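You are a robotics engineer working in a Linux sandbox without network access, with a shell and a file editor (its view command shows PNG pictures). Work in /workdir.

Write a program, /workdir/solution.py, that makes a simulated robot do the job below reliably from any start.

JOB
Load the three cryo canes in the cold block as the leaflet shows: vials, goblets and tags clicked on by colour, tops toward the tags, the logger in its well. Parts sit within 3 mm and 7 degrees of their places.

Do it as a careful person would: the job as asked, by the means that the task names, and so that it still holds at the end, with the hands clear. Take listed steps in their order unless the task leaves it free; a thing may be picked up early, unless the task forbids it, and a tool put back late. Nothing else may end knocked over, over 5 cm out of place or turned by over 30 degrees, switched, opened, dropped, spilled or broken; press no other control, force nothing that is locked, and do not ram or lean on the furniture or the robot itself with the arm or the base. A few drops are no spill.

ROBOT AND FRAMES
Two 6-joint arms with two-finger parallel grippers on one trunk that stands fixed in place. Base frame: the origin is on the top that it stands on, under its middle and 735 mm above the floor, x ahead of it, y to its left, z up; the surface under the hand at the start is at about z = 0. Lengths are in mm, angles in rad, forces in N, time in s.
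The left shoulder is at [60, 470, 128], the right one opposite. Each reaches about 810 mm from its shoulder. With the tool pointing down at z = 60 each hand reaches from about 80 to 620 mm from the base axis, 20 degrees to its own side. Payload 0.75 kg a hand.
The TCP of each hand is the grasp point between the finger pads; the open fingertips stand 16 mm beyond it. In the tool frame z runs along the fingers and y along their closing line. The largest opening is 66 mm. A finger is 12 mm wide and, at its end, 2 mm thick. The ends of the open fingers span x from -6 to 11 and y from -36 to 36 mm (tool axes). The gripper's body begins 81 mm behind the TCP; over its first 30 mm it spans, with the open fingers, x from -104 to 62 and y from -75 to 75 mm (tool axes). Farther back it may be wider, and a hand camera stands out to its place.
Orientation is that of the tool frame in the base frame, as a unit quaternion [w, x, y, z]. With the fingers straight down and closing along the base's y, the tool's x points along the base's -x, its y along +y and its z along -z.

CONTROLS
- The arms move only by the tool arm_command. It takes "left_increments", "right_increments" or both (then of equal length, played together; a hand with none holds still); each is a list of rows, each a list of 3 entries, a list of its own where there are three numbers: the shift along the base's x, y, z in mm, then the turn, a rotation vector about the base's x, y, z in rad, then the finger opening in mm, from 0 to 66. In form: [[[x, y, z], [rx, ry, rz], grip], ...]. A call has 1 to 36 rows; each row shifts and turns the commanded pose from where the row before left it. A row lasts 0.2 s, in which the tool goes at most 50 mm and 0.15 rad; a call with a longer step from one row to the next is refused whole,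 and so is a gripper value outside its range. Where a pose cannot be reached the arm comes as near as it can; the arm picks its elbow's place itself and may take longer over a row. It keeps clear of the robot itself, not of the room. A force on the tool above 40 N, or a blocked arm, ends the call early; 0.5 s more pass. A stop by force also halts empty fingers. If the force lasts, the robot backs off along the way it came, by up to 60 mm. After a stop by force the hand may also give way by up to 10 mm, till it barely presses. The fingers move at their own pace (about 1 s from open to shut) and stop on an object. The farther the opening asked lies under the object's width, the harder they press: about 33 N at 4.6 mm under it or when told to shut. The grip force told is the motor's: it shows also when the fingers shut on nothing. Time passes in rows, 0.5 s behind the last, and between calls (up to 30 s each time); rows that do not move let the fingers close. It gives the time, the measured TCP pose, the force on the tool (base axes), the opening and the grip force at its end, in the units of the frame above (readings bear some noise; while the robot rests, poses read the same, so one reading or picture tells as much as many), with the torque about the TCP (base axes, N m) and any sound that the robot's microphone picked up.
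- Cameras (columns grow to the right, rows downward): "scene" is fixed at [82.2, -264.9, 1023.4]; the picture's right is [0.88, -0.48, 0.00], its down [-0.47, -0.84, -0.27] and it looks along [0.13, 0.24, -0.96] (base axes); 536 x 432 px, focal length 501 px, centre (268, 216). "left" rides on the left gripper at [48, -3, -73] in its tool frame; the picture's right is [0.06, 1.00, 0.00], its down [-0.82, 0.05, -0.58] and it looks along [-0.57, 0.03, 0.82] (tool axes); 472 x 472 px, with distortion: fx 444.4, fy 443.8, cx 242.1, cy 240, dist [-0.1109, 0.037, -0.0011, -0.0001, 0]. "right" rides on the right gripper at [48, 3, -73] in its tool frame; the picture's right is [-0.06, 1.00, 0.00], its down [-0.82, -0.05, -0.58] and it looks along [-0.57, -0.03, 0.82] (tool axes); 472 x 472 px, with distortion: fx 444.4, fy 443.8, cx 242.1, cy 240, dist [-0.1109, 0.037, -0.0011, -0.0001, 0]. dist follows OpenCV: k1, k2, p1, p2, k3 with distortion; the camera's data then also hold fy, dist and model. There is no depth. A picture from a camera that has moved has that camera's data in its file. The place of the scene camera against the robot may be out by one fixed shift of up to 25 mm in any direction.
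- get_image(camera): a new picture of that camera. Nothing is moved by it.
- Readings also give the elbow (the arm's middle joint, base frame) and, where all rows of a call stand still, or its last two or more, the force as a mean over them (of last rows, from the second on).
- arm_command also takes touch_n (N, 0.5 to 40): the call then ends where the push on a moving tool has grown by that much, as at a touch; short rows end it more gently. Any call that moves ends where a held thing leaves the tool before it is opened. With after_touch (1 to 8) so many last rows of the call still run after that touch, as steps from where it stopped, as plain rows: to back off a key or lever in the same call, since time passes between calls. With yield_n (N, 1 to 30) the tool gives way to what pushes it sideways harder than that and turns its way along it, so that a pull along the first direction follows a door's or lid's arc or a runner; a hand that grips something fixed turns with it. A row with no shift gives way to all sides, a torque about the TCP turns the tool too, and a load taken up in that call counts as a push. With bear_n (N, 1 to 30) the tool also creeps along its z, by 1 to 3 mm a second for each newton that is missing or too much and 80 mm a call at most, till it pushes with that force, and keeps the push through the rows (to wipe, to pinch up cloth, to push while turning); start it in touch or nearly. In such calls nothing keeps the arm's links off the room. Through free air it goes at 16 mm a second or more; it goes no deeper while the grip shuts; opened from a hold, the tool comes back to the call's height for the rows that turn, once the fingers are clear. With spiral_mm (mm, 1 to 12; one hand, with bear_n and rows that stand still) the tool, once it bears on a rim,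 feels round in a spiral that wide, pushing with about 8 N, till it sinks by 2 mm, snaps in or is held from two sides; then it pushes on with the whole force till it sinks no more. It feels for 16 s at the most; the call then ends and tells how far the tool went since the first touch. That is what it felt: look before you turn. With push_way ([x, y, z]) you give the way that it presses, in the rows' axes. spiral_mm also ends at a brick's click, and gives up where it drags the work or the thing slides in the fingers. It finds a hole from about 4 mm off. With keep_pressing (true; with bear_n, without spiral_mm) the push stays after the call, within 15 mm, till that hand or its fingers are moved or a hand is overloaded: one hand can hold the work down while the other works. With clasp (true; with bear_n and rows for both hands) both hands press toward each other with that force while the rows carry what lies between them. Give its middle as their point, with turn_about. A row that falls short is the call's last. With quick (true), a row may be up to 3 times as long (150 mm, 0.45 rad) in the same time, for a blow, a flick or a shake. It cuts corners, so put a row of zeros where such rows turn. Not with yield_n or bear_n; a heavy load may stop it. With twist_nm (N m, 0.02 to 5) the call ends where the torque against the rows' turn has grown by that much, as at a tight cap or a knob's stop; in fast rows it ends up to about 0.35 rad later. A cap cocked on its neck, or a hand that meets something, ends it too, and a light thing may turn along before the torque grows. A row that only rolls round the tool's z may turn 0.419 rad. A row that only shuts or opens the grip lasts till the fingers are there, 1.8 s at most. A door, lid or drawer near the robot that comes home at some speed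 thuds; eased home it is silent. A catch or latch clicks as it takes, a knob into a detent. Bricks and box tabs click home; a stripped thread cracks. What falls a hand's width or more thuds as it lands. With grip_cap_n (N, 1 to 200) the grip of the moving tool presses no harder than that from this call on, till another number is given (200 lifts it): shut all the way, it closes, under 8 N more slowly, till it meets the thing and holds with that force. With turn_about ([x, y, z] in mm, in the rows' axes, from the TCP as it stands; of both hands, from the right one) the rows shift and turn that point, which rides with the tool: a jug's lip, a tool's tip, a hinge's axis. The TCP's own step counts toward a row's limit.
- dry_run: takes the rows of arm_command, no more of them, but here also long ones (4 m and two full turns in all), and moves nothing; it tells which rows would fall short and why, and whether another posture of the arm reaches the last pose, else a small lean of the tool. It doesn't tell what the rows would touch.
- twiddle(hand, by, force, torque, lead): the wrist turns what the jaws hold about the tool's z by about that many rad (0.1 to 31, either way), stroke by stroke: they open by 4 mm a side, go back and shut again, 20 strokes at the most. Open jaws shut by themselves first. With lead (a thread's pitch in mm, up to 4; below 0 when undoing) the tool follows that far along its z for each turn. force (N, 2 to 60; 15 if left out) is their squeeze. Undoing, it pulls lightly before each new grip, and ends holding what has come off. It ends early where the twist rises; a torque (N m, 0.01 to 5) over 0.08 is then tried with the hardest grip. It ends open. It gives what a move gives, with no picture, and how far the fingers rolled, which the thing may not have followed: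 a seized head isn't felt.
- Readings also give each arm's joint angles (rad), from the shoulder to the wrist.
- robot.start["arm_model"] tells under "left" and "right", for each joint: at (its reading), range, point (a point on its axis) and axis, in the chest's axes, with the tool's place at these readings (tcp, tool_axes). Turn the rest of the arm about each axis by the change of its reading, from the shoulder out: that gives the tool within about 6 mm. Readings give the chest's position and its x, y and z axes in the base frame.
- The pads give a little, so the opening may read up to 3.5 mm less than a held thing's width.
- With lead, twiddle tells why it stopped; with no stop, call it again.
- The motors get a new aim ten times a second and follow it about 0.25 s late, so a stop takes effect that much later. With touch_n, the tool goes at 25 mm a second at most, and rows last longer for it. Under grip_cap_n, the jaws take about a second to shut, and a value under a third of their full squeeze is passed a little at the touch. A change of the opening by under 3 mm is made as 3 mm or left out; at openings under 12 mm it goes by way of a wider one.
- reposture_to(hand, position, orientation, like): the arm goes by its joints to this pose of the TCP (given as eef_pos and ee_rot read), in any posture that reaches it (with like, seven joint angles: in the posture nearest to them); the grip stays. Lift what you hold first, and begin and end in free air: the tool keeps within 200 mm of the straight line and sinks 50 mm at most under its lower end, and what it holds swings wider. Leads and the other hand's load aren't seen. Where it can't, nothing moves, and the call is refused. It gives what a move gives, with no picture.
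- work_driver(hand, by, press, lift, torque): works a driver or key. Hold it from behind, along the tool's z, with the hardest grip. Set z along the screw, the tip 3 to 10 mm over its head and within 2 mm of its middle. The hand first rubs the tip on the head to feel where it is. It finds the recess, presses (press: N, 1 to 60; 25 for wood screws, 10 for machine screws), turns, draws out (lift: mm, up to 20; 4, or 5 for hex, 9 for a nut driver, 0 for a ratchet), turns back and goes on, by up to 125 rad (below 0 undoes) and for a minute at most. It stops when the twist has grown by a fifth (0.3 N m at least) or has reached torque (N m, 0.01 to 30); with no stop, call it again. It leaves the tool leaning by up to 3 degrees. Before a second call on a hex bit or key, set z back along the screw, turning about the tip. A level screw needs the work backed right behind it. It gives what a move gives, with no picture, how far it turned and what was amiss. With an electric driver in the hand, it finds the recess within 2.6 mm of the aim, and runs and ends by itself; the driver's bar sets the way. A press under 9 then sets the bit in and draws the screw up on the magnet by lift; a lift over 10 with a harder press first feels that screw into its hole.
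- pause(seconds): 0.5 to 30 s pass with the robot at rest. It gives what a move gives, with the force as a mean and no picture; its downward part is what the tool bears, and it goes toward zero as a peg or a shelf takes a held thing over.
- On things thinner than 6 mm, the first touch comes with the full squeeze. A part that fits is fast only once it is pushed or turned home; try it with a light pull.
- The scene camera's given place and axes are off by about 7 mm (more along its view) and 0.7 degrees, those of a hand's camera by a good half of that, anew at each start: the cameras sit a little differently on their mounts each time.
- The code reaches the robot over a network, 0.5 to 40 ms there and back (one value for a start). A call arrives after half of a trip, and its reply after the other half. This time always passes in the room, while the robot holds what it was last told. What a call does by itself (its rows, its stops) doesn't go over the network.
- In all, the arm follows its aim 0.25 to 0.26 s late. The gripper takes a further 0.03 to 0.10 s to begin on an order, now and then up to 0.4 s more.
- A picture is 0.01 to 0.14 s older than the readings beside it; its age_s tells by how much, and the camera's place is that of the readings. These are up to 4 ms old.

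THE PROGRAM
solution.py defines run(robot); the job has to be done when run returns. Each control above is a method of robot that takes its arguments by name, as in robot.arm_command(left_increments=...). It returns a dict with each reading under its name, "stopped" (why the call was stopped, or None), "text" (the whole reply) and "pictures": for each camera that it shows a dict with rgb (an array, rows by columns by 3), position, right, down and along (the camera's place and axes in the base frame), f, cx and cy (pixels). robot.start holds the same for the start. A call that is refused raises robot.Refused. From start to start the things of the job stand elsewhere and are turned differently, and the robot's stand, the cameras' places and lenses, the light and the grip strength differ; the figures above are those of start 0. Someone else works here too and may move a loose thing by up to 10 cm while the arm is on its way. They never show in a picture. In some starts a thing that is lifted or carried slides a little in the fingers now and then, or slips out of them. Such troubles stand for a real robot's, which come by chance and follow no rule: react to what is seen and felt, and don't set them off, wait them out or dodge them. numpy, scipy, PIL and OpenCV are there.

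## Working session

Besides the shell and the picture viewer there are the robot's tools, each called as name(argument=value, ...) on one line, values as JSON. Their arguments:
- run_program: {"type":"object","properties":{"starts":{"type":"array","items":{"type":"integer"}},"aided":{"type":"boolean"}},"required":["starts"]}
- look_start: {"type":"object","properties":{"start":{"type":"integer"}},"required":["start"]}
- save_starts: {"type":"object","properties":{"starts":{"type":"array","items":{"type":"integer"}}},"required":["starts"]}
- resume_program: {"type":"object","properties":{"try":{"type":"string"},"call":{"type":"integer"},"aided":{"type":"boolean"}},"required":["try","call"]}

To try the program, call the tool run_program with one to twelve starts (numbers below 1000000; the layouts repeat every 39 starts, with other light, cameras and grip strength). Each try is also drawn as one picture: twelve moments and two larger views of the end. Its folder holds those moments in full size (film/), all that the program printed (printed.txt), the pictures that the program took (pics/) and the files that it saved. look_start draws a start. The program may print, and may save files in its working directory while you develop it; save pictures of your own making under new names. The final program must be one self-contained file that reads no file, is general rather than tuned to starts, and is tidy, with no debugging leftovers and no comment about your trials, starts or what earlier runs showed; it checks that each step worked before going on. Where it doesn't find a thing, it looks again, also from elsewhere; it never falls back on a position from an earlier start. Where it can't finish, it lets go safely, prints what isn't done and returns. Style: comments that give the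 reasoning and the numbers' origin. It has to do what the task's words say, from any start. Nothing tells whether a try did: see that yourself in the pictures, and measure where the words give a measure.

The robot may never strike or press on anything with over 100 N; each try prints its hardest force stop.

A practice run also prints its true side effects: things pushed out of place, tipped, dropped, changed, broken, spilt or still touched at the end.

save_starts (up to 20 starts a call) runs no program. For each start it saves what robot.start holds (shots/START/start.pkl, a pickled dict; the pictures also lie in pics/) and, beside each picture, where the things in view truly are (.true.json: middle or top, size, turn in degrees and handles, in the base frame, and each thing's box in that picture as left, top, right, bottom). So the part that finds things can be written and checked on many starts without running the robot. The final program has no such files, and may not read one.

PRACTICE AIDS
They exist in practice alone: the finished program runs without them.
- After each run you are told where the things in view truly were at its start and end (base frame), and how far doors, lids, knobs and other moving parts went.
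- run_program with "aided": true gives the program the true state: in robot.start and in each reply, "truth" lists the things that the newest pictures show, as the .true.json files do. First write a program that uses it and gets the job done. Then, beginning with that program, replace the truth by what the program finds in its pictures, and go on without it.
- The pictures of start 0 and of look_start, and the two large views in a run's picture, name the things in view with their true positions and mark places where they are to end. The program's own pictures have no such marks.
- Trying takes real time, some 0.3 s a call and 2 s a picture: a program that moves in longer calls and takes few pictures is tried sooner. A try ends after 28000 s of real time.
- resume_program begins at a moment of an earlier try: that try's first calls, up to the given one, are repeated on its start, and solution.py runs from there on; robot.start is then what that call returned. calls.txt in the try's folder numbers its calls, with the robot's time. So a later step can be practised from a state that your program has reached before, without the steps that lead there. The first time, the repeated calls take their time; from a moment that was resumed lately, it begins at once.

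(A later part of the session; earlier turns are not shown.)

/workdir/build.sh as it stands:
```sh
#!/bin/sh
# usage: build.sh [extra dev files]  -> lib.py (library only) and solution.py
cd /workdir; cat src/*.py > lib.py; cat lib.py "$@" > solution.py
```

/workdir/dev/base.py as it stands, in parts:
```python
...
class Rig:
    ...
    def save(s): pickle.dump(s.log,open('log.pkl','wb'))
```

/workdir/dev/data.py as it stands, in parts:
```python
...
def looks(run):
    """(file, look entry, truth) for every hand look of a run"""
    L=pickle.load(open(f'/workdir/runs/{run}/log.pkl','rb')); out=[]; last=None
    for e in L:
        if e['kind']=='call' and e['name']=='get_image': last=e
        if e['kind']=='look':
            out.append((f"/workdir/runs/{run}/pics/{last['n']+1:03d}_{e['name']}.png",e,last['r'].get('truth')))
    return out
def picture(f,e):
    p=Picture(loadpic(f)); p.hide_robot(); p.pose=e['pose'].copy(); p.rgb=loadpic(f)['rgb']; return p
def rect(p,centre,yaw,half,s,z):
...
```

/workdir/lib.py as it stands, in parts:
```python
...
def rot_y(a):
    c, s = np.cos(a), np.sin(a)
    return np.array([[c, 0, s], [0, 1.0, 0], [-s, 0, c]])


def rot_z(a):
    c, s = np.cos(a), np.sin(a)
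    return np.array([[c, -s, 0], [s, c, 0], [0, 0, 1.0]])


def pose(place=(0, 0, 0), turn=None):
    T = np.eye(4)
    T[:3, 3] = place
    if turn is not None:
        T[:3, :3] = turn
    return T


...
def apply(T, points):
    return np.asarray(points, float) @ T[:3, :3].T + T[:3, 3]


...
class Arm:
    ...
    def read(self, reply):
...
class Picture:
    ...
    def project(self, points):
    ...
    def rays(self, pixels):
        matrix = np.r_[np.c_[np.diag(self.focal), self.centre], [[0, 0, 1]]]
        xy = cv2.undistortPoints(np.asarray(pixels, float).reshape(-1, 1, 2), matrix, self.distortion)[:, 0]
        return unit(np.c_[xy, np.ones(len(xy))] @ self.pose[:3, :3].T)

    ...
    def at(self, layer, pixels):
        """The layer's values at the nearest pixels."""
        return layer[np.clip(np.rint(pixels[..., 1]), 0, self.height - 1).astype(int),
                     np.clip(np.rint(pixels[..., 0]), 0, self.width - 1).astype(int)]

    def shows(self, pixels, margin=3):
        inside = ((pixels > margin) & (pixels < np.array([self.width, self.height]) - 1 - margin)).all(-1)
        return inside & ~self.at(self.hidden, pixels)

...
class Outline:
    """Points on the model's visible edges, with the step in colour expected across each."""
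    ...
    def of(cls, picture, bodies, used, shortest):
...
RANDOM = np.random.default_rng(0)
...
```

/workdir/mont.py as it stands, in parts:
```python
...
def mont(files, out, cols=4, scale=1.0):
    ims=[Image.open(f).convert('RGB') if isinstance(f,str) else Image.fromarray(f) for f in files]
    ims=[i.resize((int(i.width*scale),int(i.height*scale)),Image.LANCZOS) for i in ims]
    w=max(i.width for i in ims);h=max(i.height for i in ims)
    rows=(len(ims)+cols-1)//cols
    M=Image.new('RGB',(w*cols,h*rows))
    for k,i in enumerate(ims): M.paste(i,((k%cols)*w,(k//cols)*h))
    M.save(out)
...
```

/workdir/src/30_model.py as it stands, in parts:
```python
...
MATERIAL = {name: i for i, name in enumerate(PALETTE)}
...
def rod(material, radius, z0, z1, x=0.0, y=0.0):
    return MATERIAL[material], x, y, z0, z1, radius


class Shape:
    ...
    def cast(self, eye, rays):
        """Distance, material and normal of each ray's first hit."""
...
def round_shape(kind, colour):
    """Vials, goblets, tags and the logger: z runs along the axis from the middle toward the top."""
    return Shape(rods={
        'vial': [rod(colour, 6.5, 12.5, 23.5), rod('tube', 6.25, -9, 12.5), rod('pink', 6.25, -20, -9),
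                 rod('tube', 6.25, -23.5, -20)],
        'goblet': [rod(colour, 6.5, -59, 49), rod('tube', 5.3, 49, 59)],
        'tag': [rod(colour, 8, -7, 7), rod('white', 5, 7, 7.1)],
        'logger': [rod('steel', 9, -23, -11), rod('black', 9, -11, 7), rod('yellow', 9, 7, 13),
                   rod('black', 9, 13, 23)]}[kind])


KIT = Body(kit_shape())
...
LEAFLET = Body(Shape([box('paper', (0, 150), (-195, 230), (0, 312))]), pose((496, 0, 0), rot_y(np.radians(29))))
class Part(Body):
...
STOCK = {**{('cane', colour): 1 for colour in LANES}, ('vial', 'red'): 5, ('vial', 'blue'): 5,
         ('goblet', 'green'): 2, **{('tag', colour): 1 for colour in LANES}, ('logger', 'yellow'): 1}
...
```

View /workdir/v/a.png

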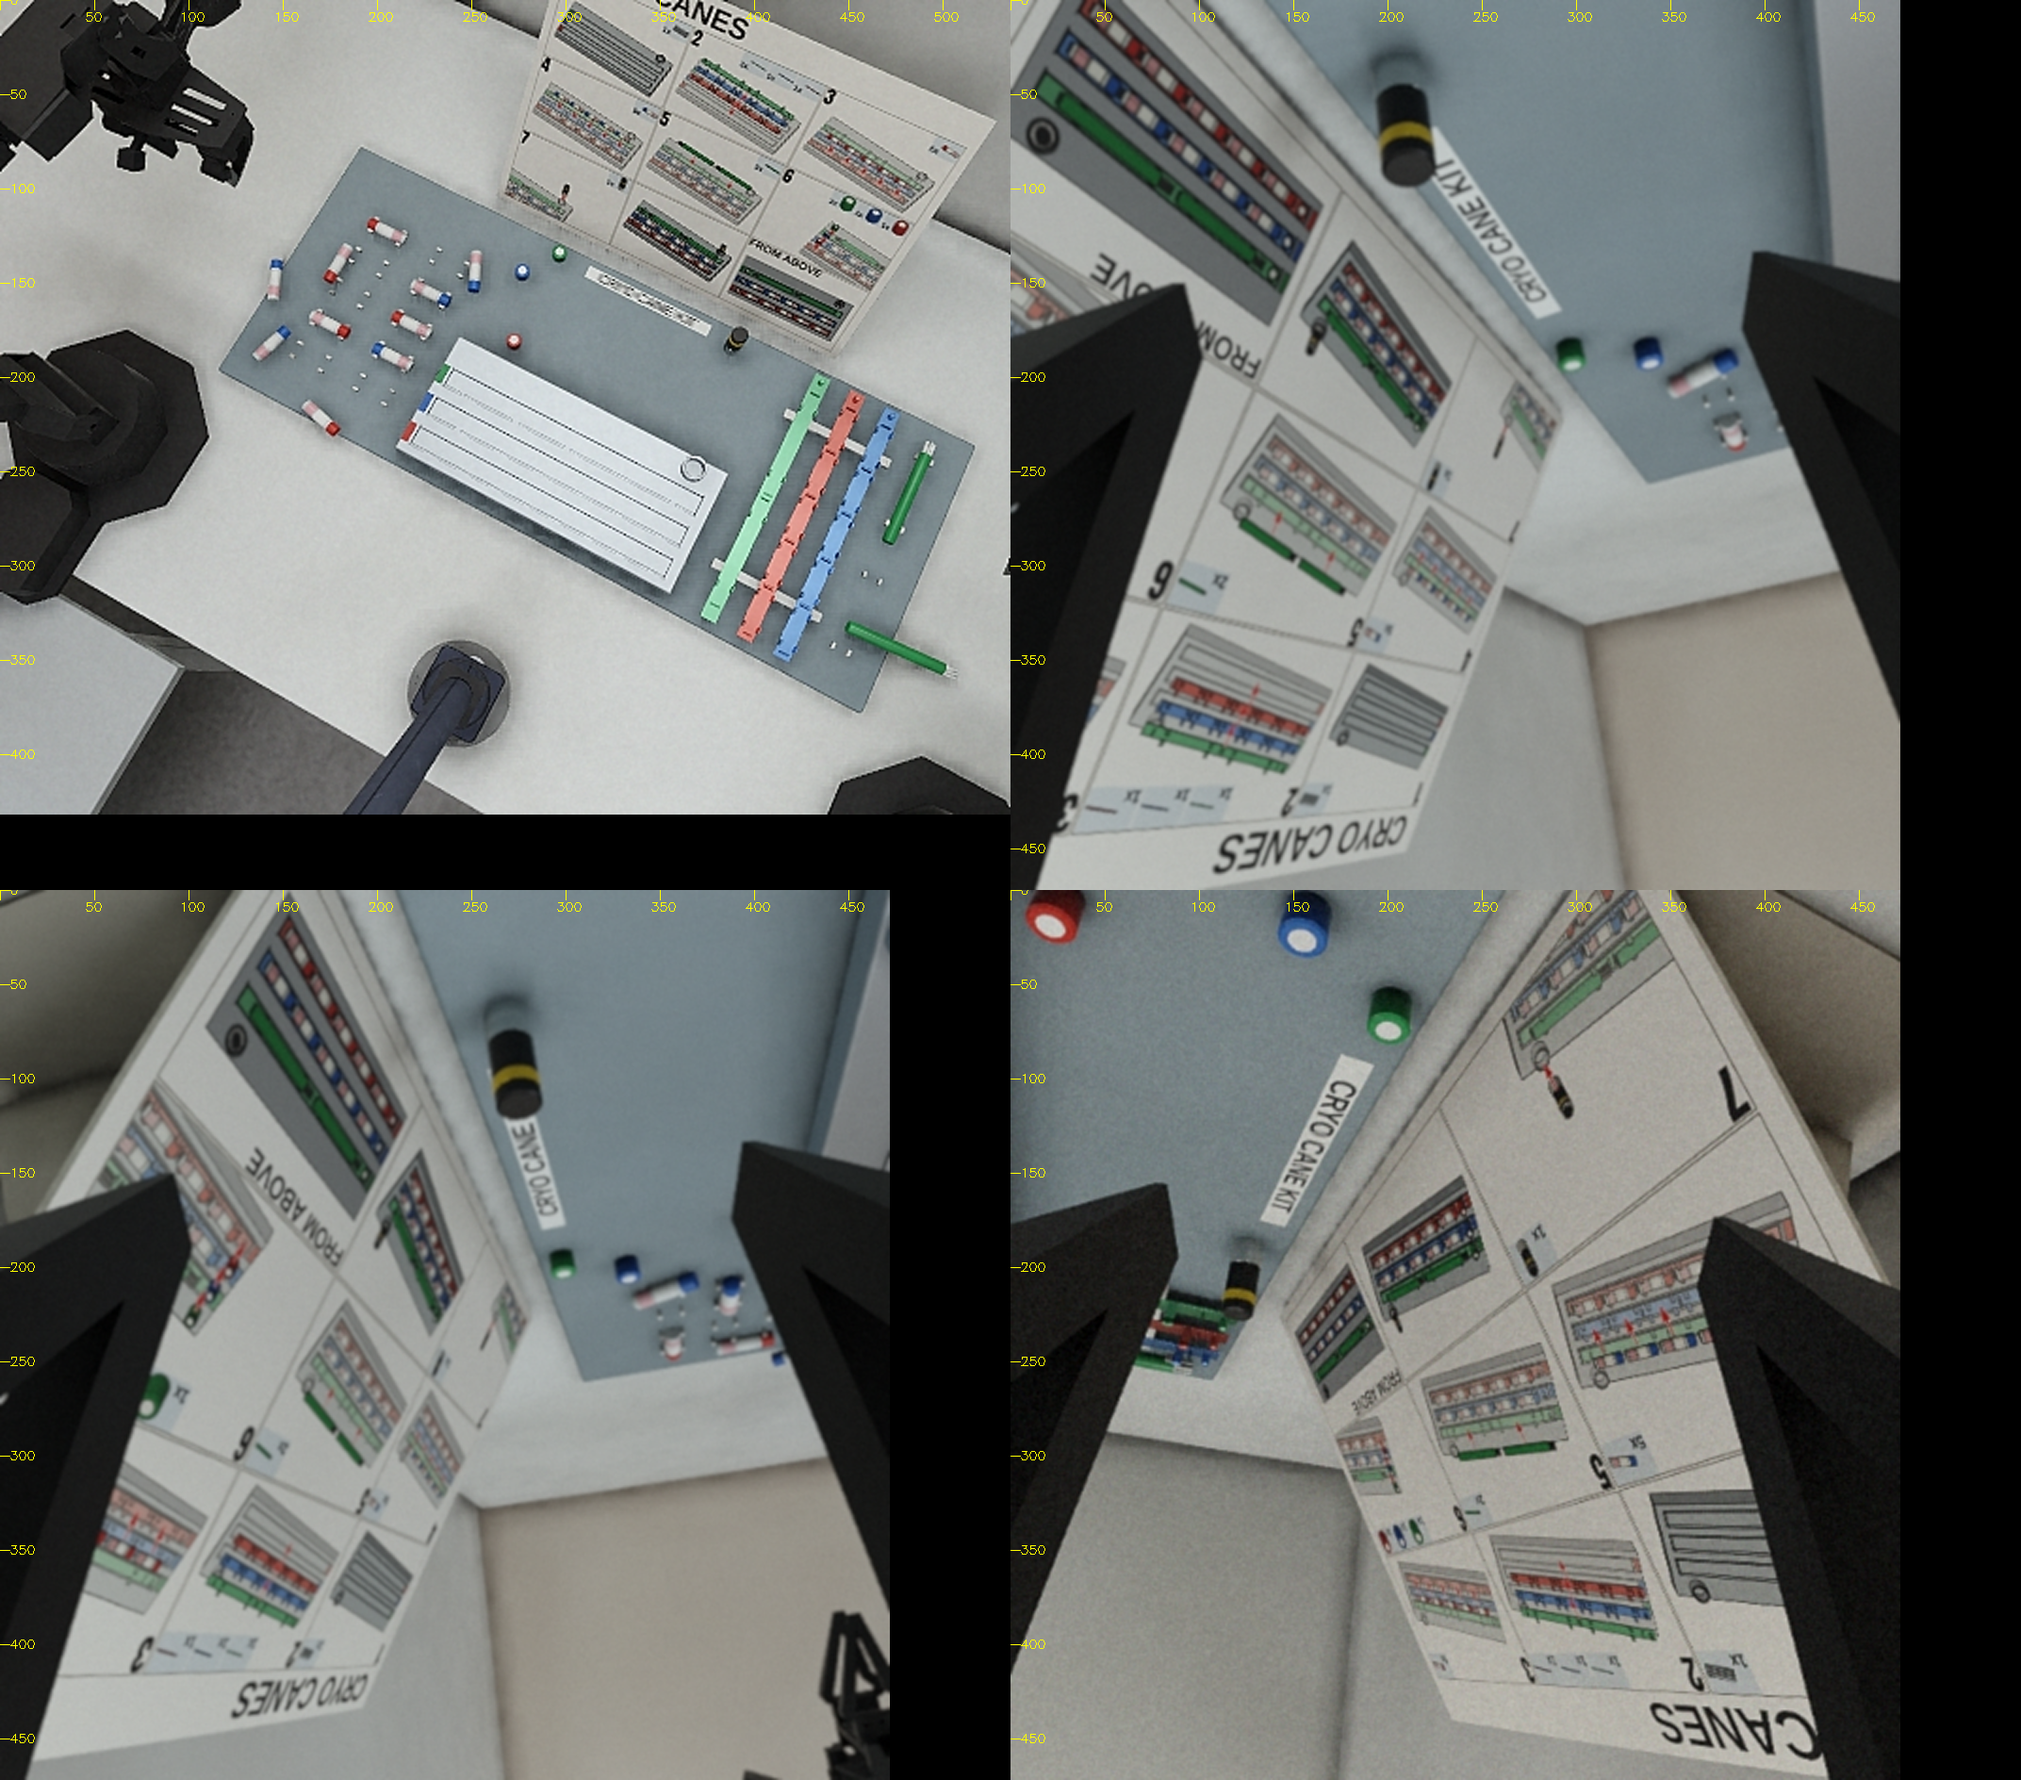

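View /workdir/v/b.png

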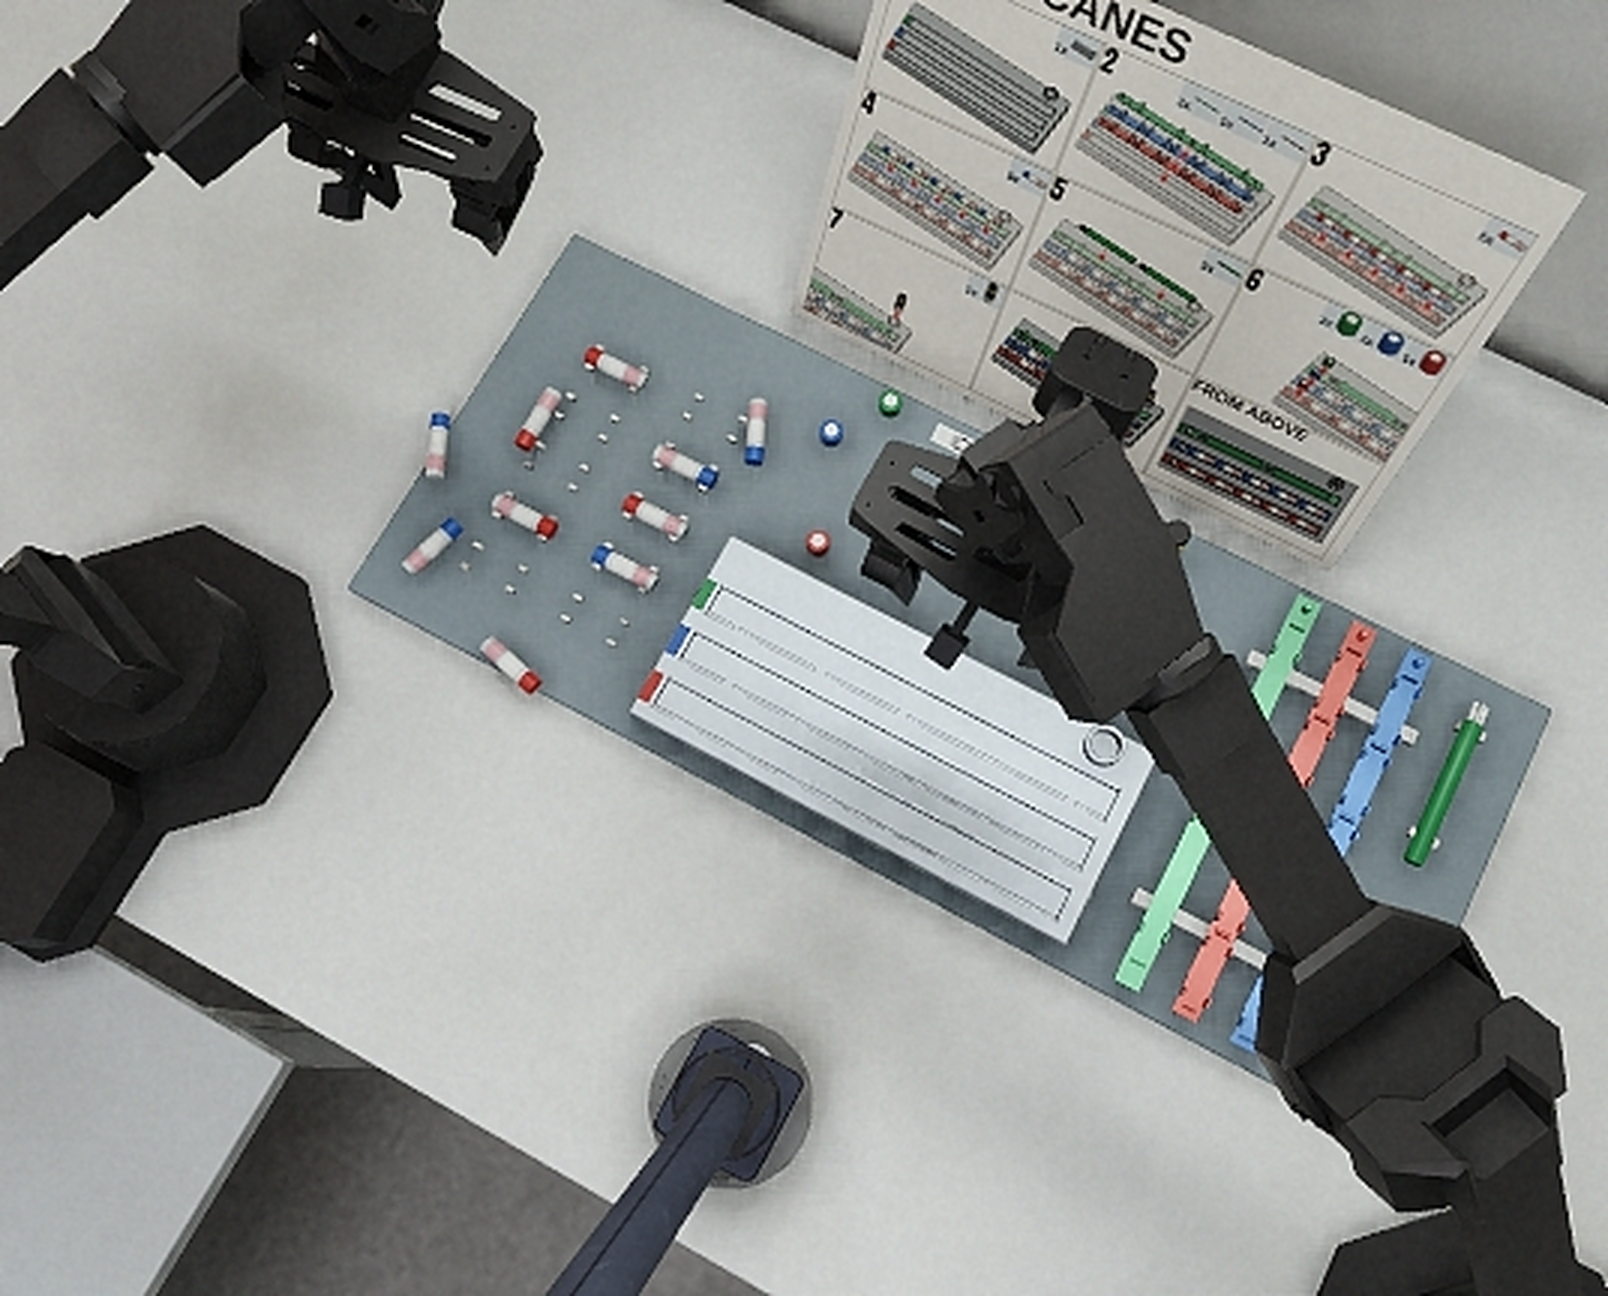

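```bash
cd /workdir && export OMP_NUM_THREADS=1 OPENBLAS_NUM_THREADS=1 && rm -f v/a.png v/b.png && python - <<'EOF'
s=open('dev/data.py').read()
a=s.index("    L=pickle.load"); b=s.index("def picture")
s=s[:a]+'''    L=pickle.load(open(f'/workdir/runs/{run}/log.pkl','rb')); out=[]; last=None
    files=sorted((f for f in glob.glob(f'/workdir/runs/{run}/pics/*.png') if not os.path.basename(f).startswith('000')),key=lambda f:int(os.path.basename(f).split('_')[0])); k=-1
    for e in L:
        if e['kind']=='call' and e['name']=='get_image': last=e; k+=1
        if e['kind']=='look' and k<len(files): out.append((files[k],e,last['r'].get('truth')))
    return out
'''+s[b:]
open('dev/data.py','w').write(s)
EOF
python - <<'EOF'
import sys; sys.path.insert(0,'/workdir/dev')
from data import *
L=looks('009_start1'); print([os.path.basename(f) for f,e,t in L])
P=[picture(f,e) for f,e,t in L]
ims=[rect(P[20],(314,235),np.pi/2,(36,14),10,14.5),rect(P[20],(272,235),np.pi/2,(36,14),10,14.5),rect(P[20],(356,235),-np.pi/2,(36,14),10,14.5),rect(P[22],(338,344),np.radians(182),(36,14),10,14.5),rect(P[22],(398,315),np.pi/2,(36,14),10,14.5),rect(P[13],(314,235),np.pi/2,(36,14),10,14.5),
rect(P[1],(397,-315),0,(72,28),5,14.5),rect(P[8],(397,-315),0,(72,28),5,14.5),rect(P[3],(257,-315),0,(72,28),5,14.5),rect(P[2],(397,-315),0,(72,28),5,14.5)]
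mont(ims,'v/a.png',2,1.0)
mont([L[i][0] for i in (1,8,10,18,20,22)],'v/b.png',3,1.0)
EOF
```

```text
['006_right.png', '008_right.png', '010_right.png', '013_right.png', '015_right.png', '019_right.png', '032_right.png', '038_right.png', '057_right.png', '062_right.png', '070_right.png', '075_left.png', '077_left.png', '080_left.png', '082_left.png', '084_left.png', '087_left.png', '090_left.png', '098_left.png', '103_left.png', '107_left.png', '112_left.png', '115_left.png']
```

View /workdir/v/a.png

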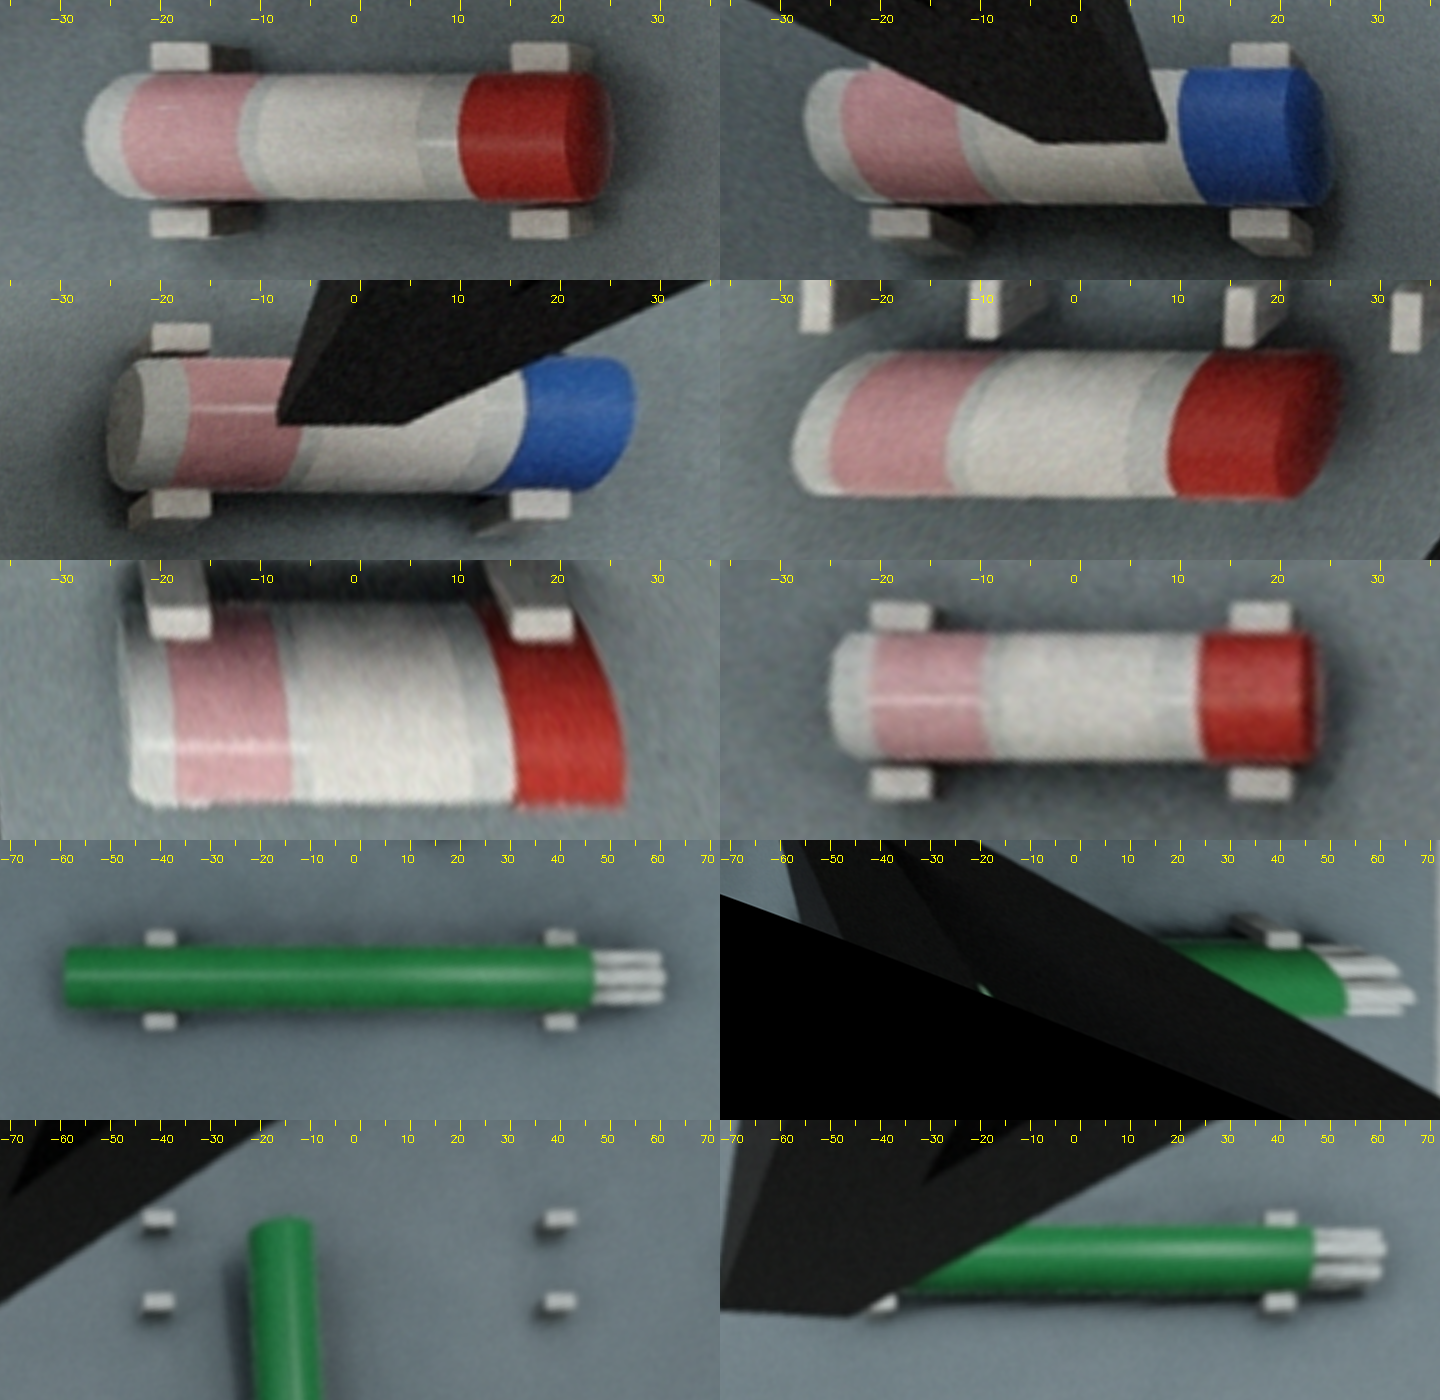

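View /workdir/v/b.png

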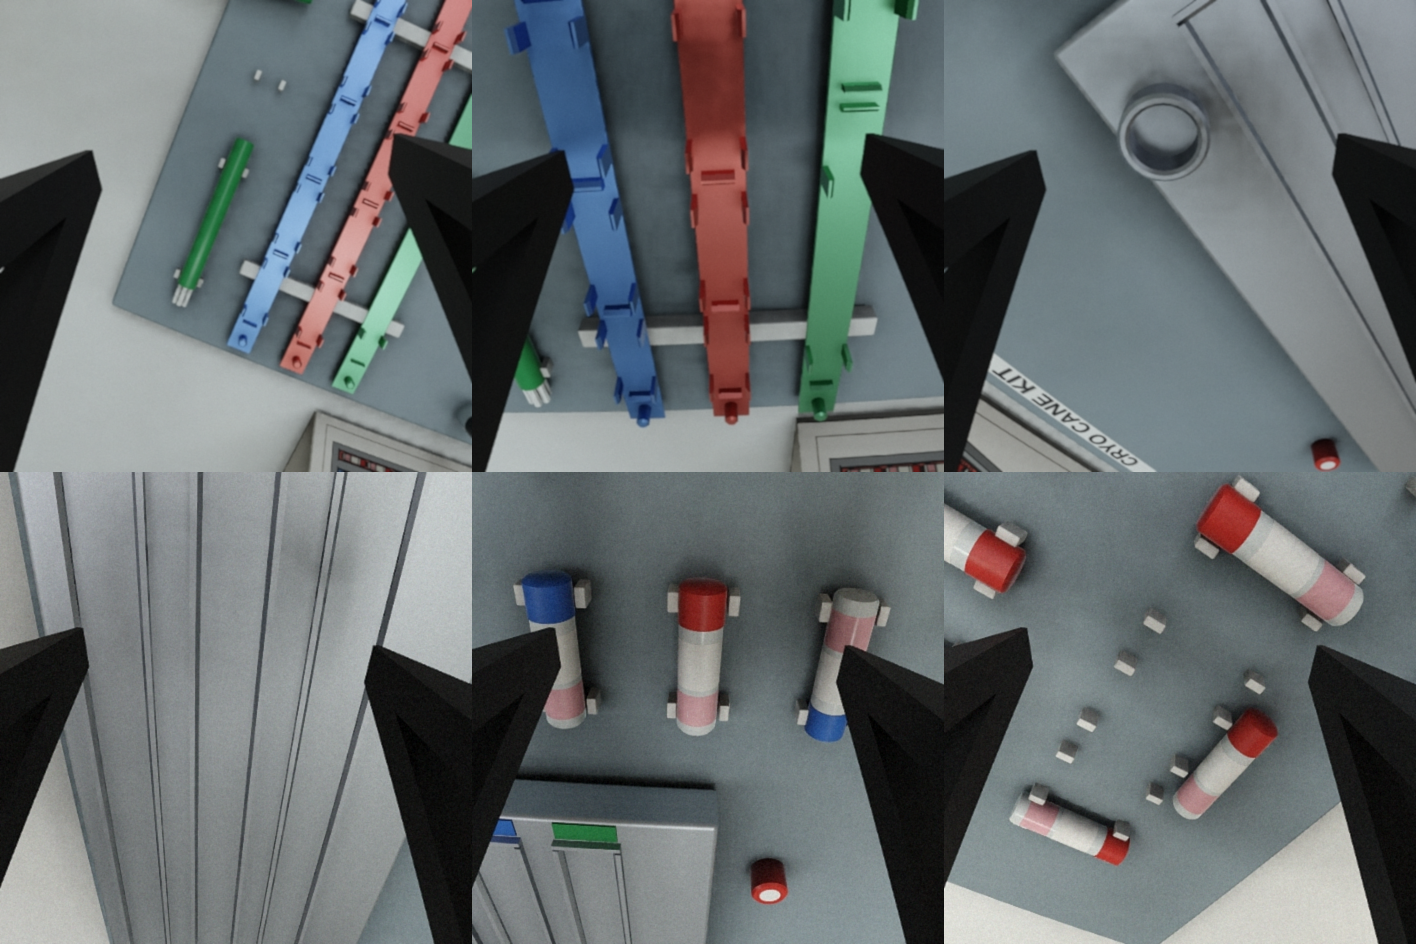

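```bash
cd /workdir && export OMP_NUM_THREADS=1 OPENBLAS_NUM_THREADS=1 && python - <<'EOF'
s=open('src/30_model.py').read()
s=s.replace("rod('tube', 6.25, -9, 12.5), rod('pink', 6.25, -20, -9)","rod('tube', 6.3, -8.5, 12.5), rod('pink', 6.3, -20, -8.5)").replace("rod('tube', 6.25, -23.5, -20)","rod('tube', 6.3, -23.5, -20)").replace("-59, 49), rod('tube', 5.3, 49, 59)","-59, 47), rod('tube', 5.3, 47, 59)")
open('src/30_model.py','w').write(s)
open('dev/data.py','a').write('''
RUNS=['009_start1','009_start12']+['010_start%d'%i for i in (0,2,3,5,8,11,14,16,21,23,27,34)]
def shift_of(run):
    for f,e,t in looks(run):
        for x in t or []:
            if x['name']=='red cane': return x['centre'][1]+225
def true_part(x,dy):
    c=np.array(x['centre'])-[0,dy,0]; w=x['name'].split(); kind=w[-1]; yaw=np.radians(x['yaw'])
    colour={'logger':'yellow','goblet':'green'}.get(kind,w[0])
    if (kind,colour) not in STOCK: return None
    if kind=='cane': return Part(kind,colour,pose(c-[0,0,6],rot_z(yaw+np.pi)))
    if kind in('tag','logger'): return Part(kind,colour,pose(c))
    return Part(kind,colour,pose(c+[0,0,.4],rot_z(yaw+np.pi)@rot_y(np.pi/2)))
''')
EOF
./build.sh && cat > dev/t10.py <<'EOF'
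from data import *
rows=[]
for run in RUNS:
    dy=shift_of(run); print(run,dy)
    for f,e,t in looks(run):
        if e['score']<.6: continue
        p=picture(f,e); parts=[q for q in (true_part(x,dy) for x in t) if q]
        px=np.stack(np.meshgrid(np.arange(4,468,3),np.arange(4,468,3)),-1); sh=px.shape[:2]; px=px.reshape(-1,2).astype(float)
        d,m,n,o=cast(p.pose[:3,3],p.rays(px),[KIT,LEAFLET]+parts)
        M=m.reshape(sh).astype(np.uint8); pure=(cv2.erode(M,np.ones((3,3)))==cv2.dilate(M,np.ones((3,3)))).ravel()&p.shows(px)&(d<450)
        c=p.at(p.image,px); mat=pure&(m==MATERIAL['mat'])
        if mat.sum()<200: continue
        ref=np.median(c[mat],0)
        for k in set(m[pure]):
            i=np.flatnonzero(pure&(m==k)); i=RANDOM.permutation(i)[:60]
            rows+= [np.r_[RUNS.index(run),e['name']=='left',k,ref,x] for x in c[i]]
np.save('dev/colours.npy',np.array(rows))
EOF
python dev/t10.py && python - <<'EOF'
import sys; sys.path.insert(0,'/workdir/dev')
from data import *
R=np.load('dev/colours.npy')
for r in range(14):
    print(r,[np.median(R[(R[:,0]==r)&(R[:,1]==s)&(R[:,2]==MATERIAL[m])][:,6:],0).round() for s in (0,1) for m in ('mat','table')])
l=np.log(R[:,6:]+8)-np.log(R[:,3:6]+8)
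for name,k in MATERIAL.items():
    s=R[:,2]==k
    if s.sum(): print(name.ljust(11),s.sum(),'r-g',np.percentile(l[s,0]-l[s,1],[2,15,50,85,98]),'b-g',np.percentile(l[s,2]-l[s,1],[2,15,50,85,98]),'max',np.percentile(l[s].max(1),[2,15,50,85,98]))
EOF
```

```text
009_start1 0.0
009_start12 -200.0
010_start0 -100.0
010_start2 -100.0
010_start3 0.0
010_start5 0.0
010_start8 -100.0
010_start11 0.0
010_start14 -100.0
010_start16 50.0
010_start21 50.0
010_start23 -50.0
010_start27 -200.0
010_start34 0.0
0 [array([104., 118., 124.]), array([166., 172., 170.]), array([113., 124., 127.]), array([179., 180., 174.])]
1 [array([ 96., 104., 103.]), array([163., 160., 150.]), array([102., 114., 116.]), array([178., 180., 174.])]
2 [array([114., 128., 136.]), array([181., 182., 180.]), array([119., 136., 147.]), array([175., 180., 183.])]
3 [array([109., 121., 124.]), array([180., 178., 171.]), array([100., 110., 109.]), array([169., 164., 154.])]
4 [array([105., 123., 131.]), array([174., 180., 180.]), array([ 97., 116., 124.]), array([161., 169., 169.])]
5 [array([103., 113., 115.]), array([170., 168., 162.]), array([109., 116., 116.]), array([187., 179., 170.])]
6 [array([105., 127., 136.]), array([179., 194., 197.]), array([111., 124., 128.]), array([183., 185., 181.])]
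7 [array([ 88., 100., 100.]), array([147., 151., 144.]), array([88., 90., 84.]), array([152., 140., 126.])]
8 [array([126., 131., 131.]), array([191., 184., 175.]), array([134., 142., 143.]), array([212., 207., 200.])]
9 [array([117., 134., 140.]), array([176., 184., 183.]), array([128., 132., 133.]), array([203., 190., 183.])]
10 [array([109., 120., 125.]), array([170., 168., 165.]), array([100., 113., 118.]), array([165., 166., 164.])]
11 [array([109., 130., 139.]), array([173., 183., 184.]), array([108., 132., 143.]), array([166., 180., 184.])]
12 [array([106., 117., 118.]), array([186., 183., 175.]), array([105., 121., 125.]), array([178., 183., 180.])]
13 [array([102., 110., 103.]), array([171., 167., 150.]), array([ 91., 100.,  92.]), array([149., 148., 132.])]
table       15504 r-g [0.07 0.09 0.1  0.12 0.14] b-g [-0.08 -0.06 -0.05 -0.04 -0.03] max [0.03 0.31 0.45 0.68 0.86]
mat         18960 r-g [-0.03 -0.01 -0.    0.01  0.04] b-g [-0.03 -0.01  0.    0.01  0.02] max [-0.63 -0.16  0.    0.1   0.34]
steel       11839 r-g [-0.07  0.05  0.07  0.08  0.1 ] b-g [-0.05 -0.02 -0.01  0.01  0.05] max [-0.53 -0.14  0.27  0.47  0.61]
hole        4094 r-g [-0.01  0.03  0.06  0.08  0.1 ] b-g [-0.03 -0.01  0.    0.03  0.08] max [-1.12 -0.55  0.14  0.51  0.65]
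white       7637 r-g [0.04 0.08 0.11 0.13 0.14] b-g [-0.1  -0.07 -0.06 -0.04 -0.02] max [-0.82 -0.33  0.45  0.67  0.81]
paper       8544 r-g [0.01 0.1  0.12 0.14 0.39] b-g [-0.18 -0.1  -0.08 -0.06 -0.03] max [-0.92 -0.27  0.27  0.49  0.71]
red cane    4559 r-g [0.39 0.55 0.72 0.95 1.23] b-g [-0.18 -0.16 -0.12 -0.09 -0.07] max [-0.11  0.29  0.58  0.77  0.93]
red         6671 r-g [0.73 0.92 1.17 1.32 1.4 ] b-g [-0.19 -0.16 -0.12 -0.09 -0.04] max [-0.49  0.    0.32  0.44  0.55]
blue cane   5464 r-g [-0.51 -0.31 -0.24 -0.15 -0.06] b-g [0.09 0.18 0.27 0.37 0.68] max [-0.28  0.17  0.39  0.58  0.73]
blue        6432 r-g [-0.59 -0.51 -0.4  -0.3  -0.2 ] b-g [0.33 0.41 0.53 0.61 0.65] max [-0.67 -0.25  0.1   0.25  0.38]
green cane  4088 r-g [-0.7  -0.4  -0.29 -0.2  -0.07] b-g [-0.52 -0.33 -0.25 -0.2  -0.16] max [-0.25  0.3   0.53  0.75  0.9 ]
green       6457 r-g [-1.05 -0.95 -0.86 -0.61 -0.33] b-g [-0.7  -0.66 -0.6  -0.46 -0.31] max [-0.48 -0.19  0.02  0.16  0.36]
tube        9182 r-g [0.06 0.08 0.1  0.11 0.13] b-g [-0.09 -0.07 -0.05 -0.04 -0.02] max [-0.07  0.33  0.5   0.61  0.77]
pink        7335 r-g [0.24 0.29 0.35 0.43 0.5 ] b-g [-0.03 -0.02 -0.    0.01  0.02] max [-0.06  0.28  0.47  0.58  0.74]
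black       2349 r-g [-0.06 -0.    0.09  0.12  0.23] b-g [-0.84 -0.07 -0.04  0.    0.04] max [-1.84 -1.65 -0.91 -0.49 -0.22]
yellow      79 r-g [-0.05 -0.    0.04  0.11  0.18] b-g [-0.66 -0.32 -0.07 -0.    0.03] max [-2.   -1.82 -1.74 -1.51 -1.26]
```

```bash
cd /workdir && export OMP_NUM_THREADS=1 OPENBLAS_NUM_THREADS=1 && cat > dev/t11.py <<'EOF'
from data import *
C={'logger':[],'tag':[],'goblet':[]}
for run in RUNS:
    dy=shift_of(run)
    for f,e,t in looks(run):
        if e['score']<.7: continue
        for q in (true_part(x,dy) for x in t):
            if q and q.kind in C and (q.kind!='goblet' or q.pose[1,3]<-350): C[q.kind].append((np.linalg.norm(q.pose[:3,3]-e['pose'][:3,3]),f,e,q))
ims=[]
for kind in C:
    n=0
    for d,f,e,q in sorted(C[kind],key=lambda c:c[0]):
        p=picture(f,e); u=p.project(q.pose[:3,3]); ends=p.project(apply(q.pose,[[0,0,z] for z in q.shape.bounds[:,2]]))
        if not p.shows(ends,15).all(): continue
        h=(75 if kind=='goblet' else 32 if kind=='logger' else 16)*444/d; s=300/(2*h)
        im=cv2.warpAffine(p.rgb,np.array([[s,0,150-s*u[0]],[0,s,150-s*u[1]]]),(300,300),flags=cv2.INTER_CUBIC)
        o=Outline.of(p,[KIT,q],[q],0)
        if n%2==0:
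            for v in (p.project(o.points)-u)*s+150: cv2.circle(im,(int(v[0]),int(v[1])),1,(255,0,255),-1)
        ims.append(im); n+=1
        if n==(10 if kind=='goblet' else 5): break
mont(ims,'v/a.png',5)
EOF
python dev/t11.py
```

```text
(no output)
```

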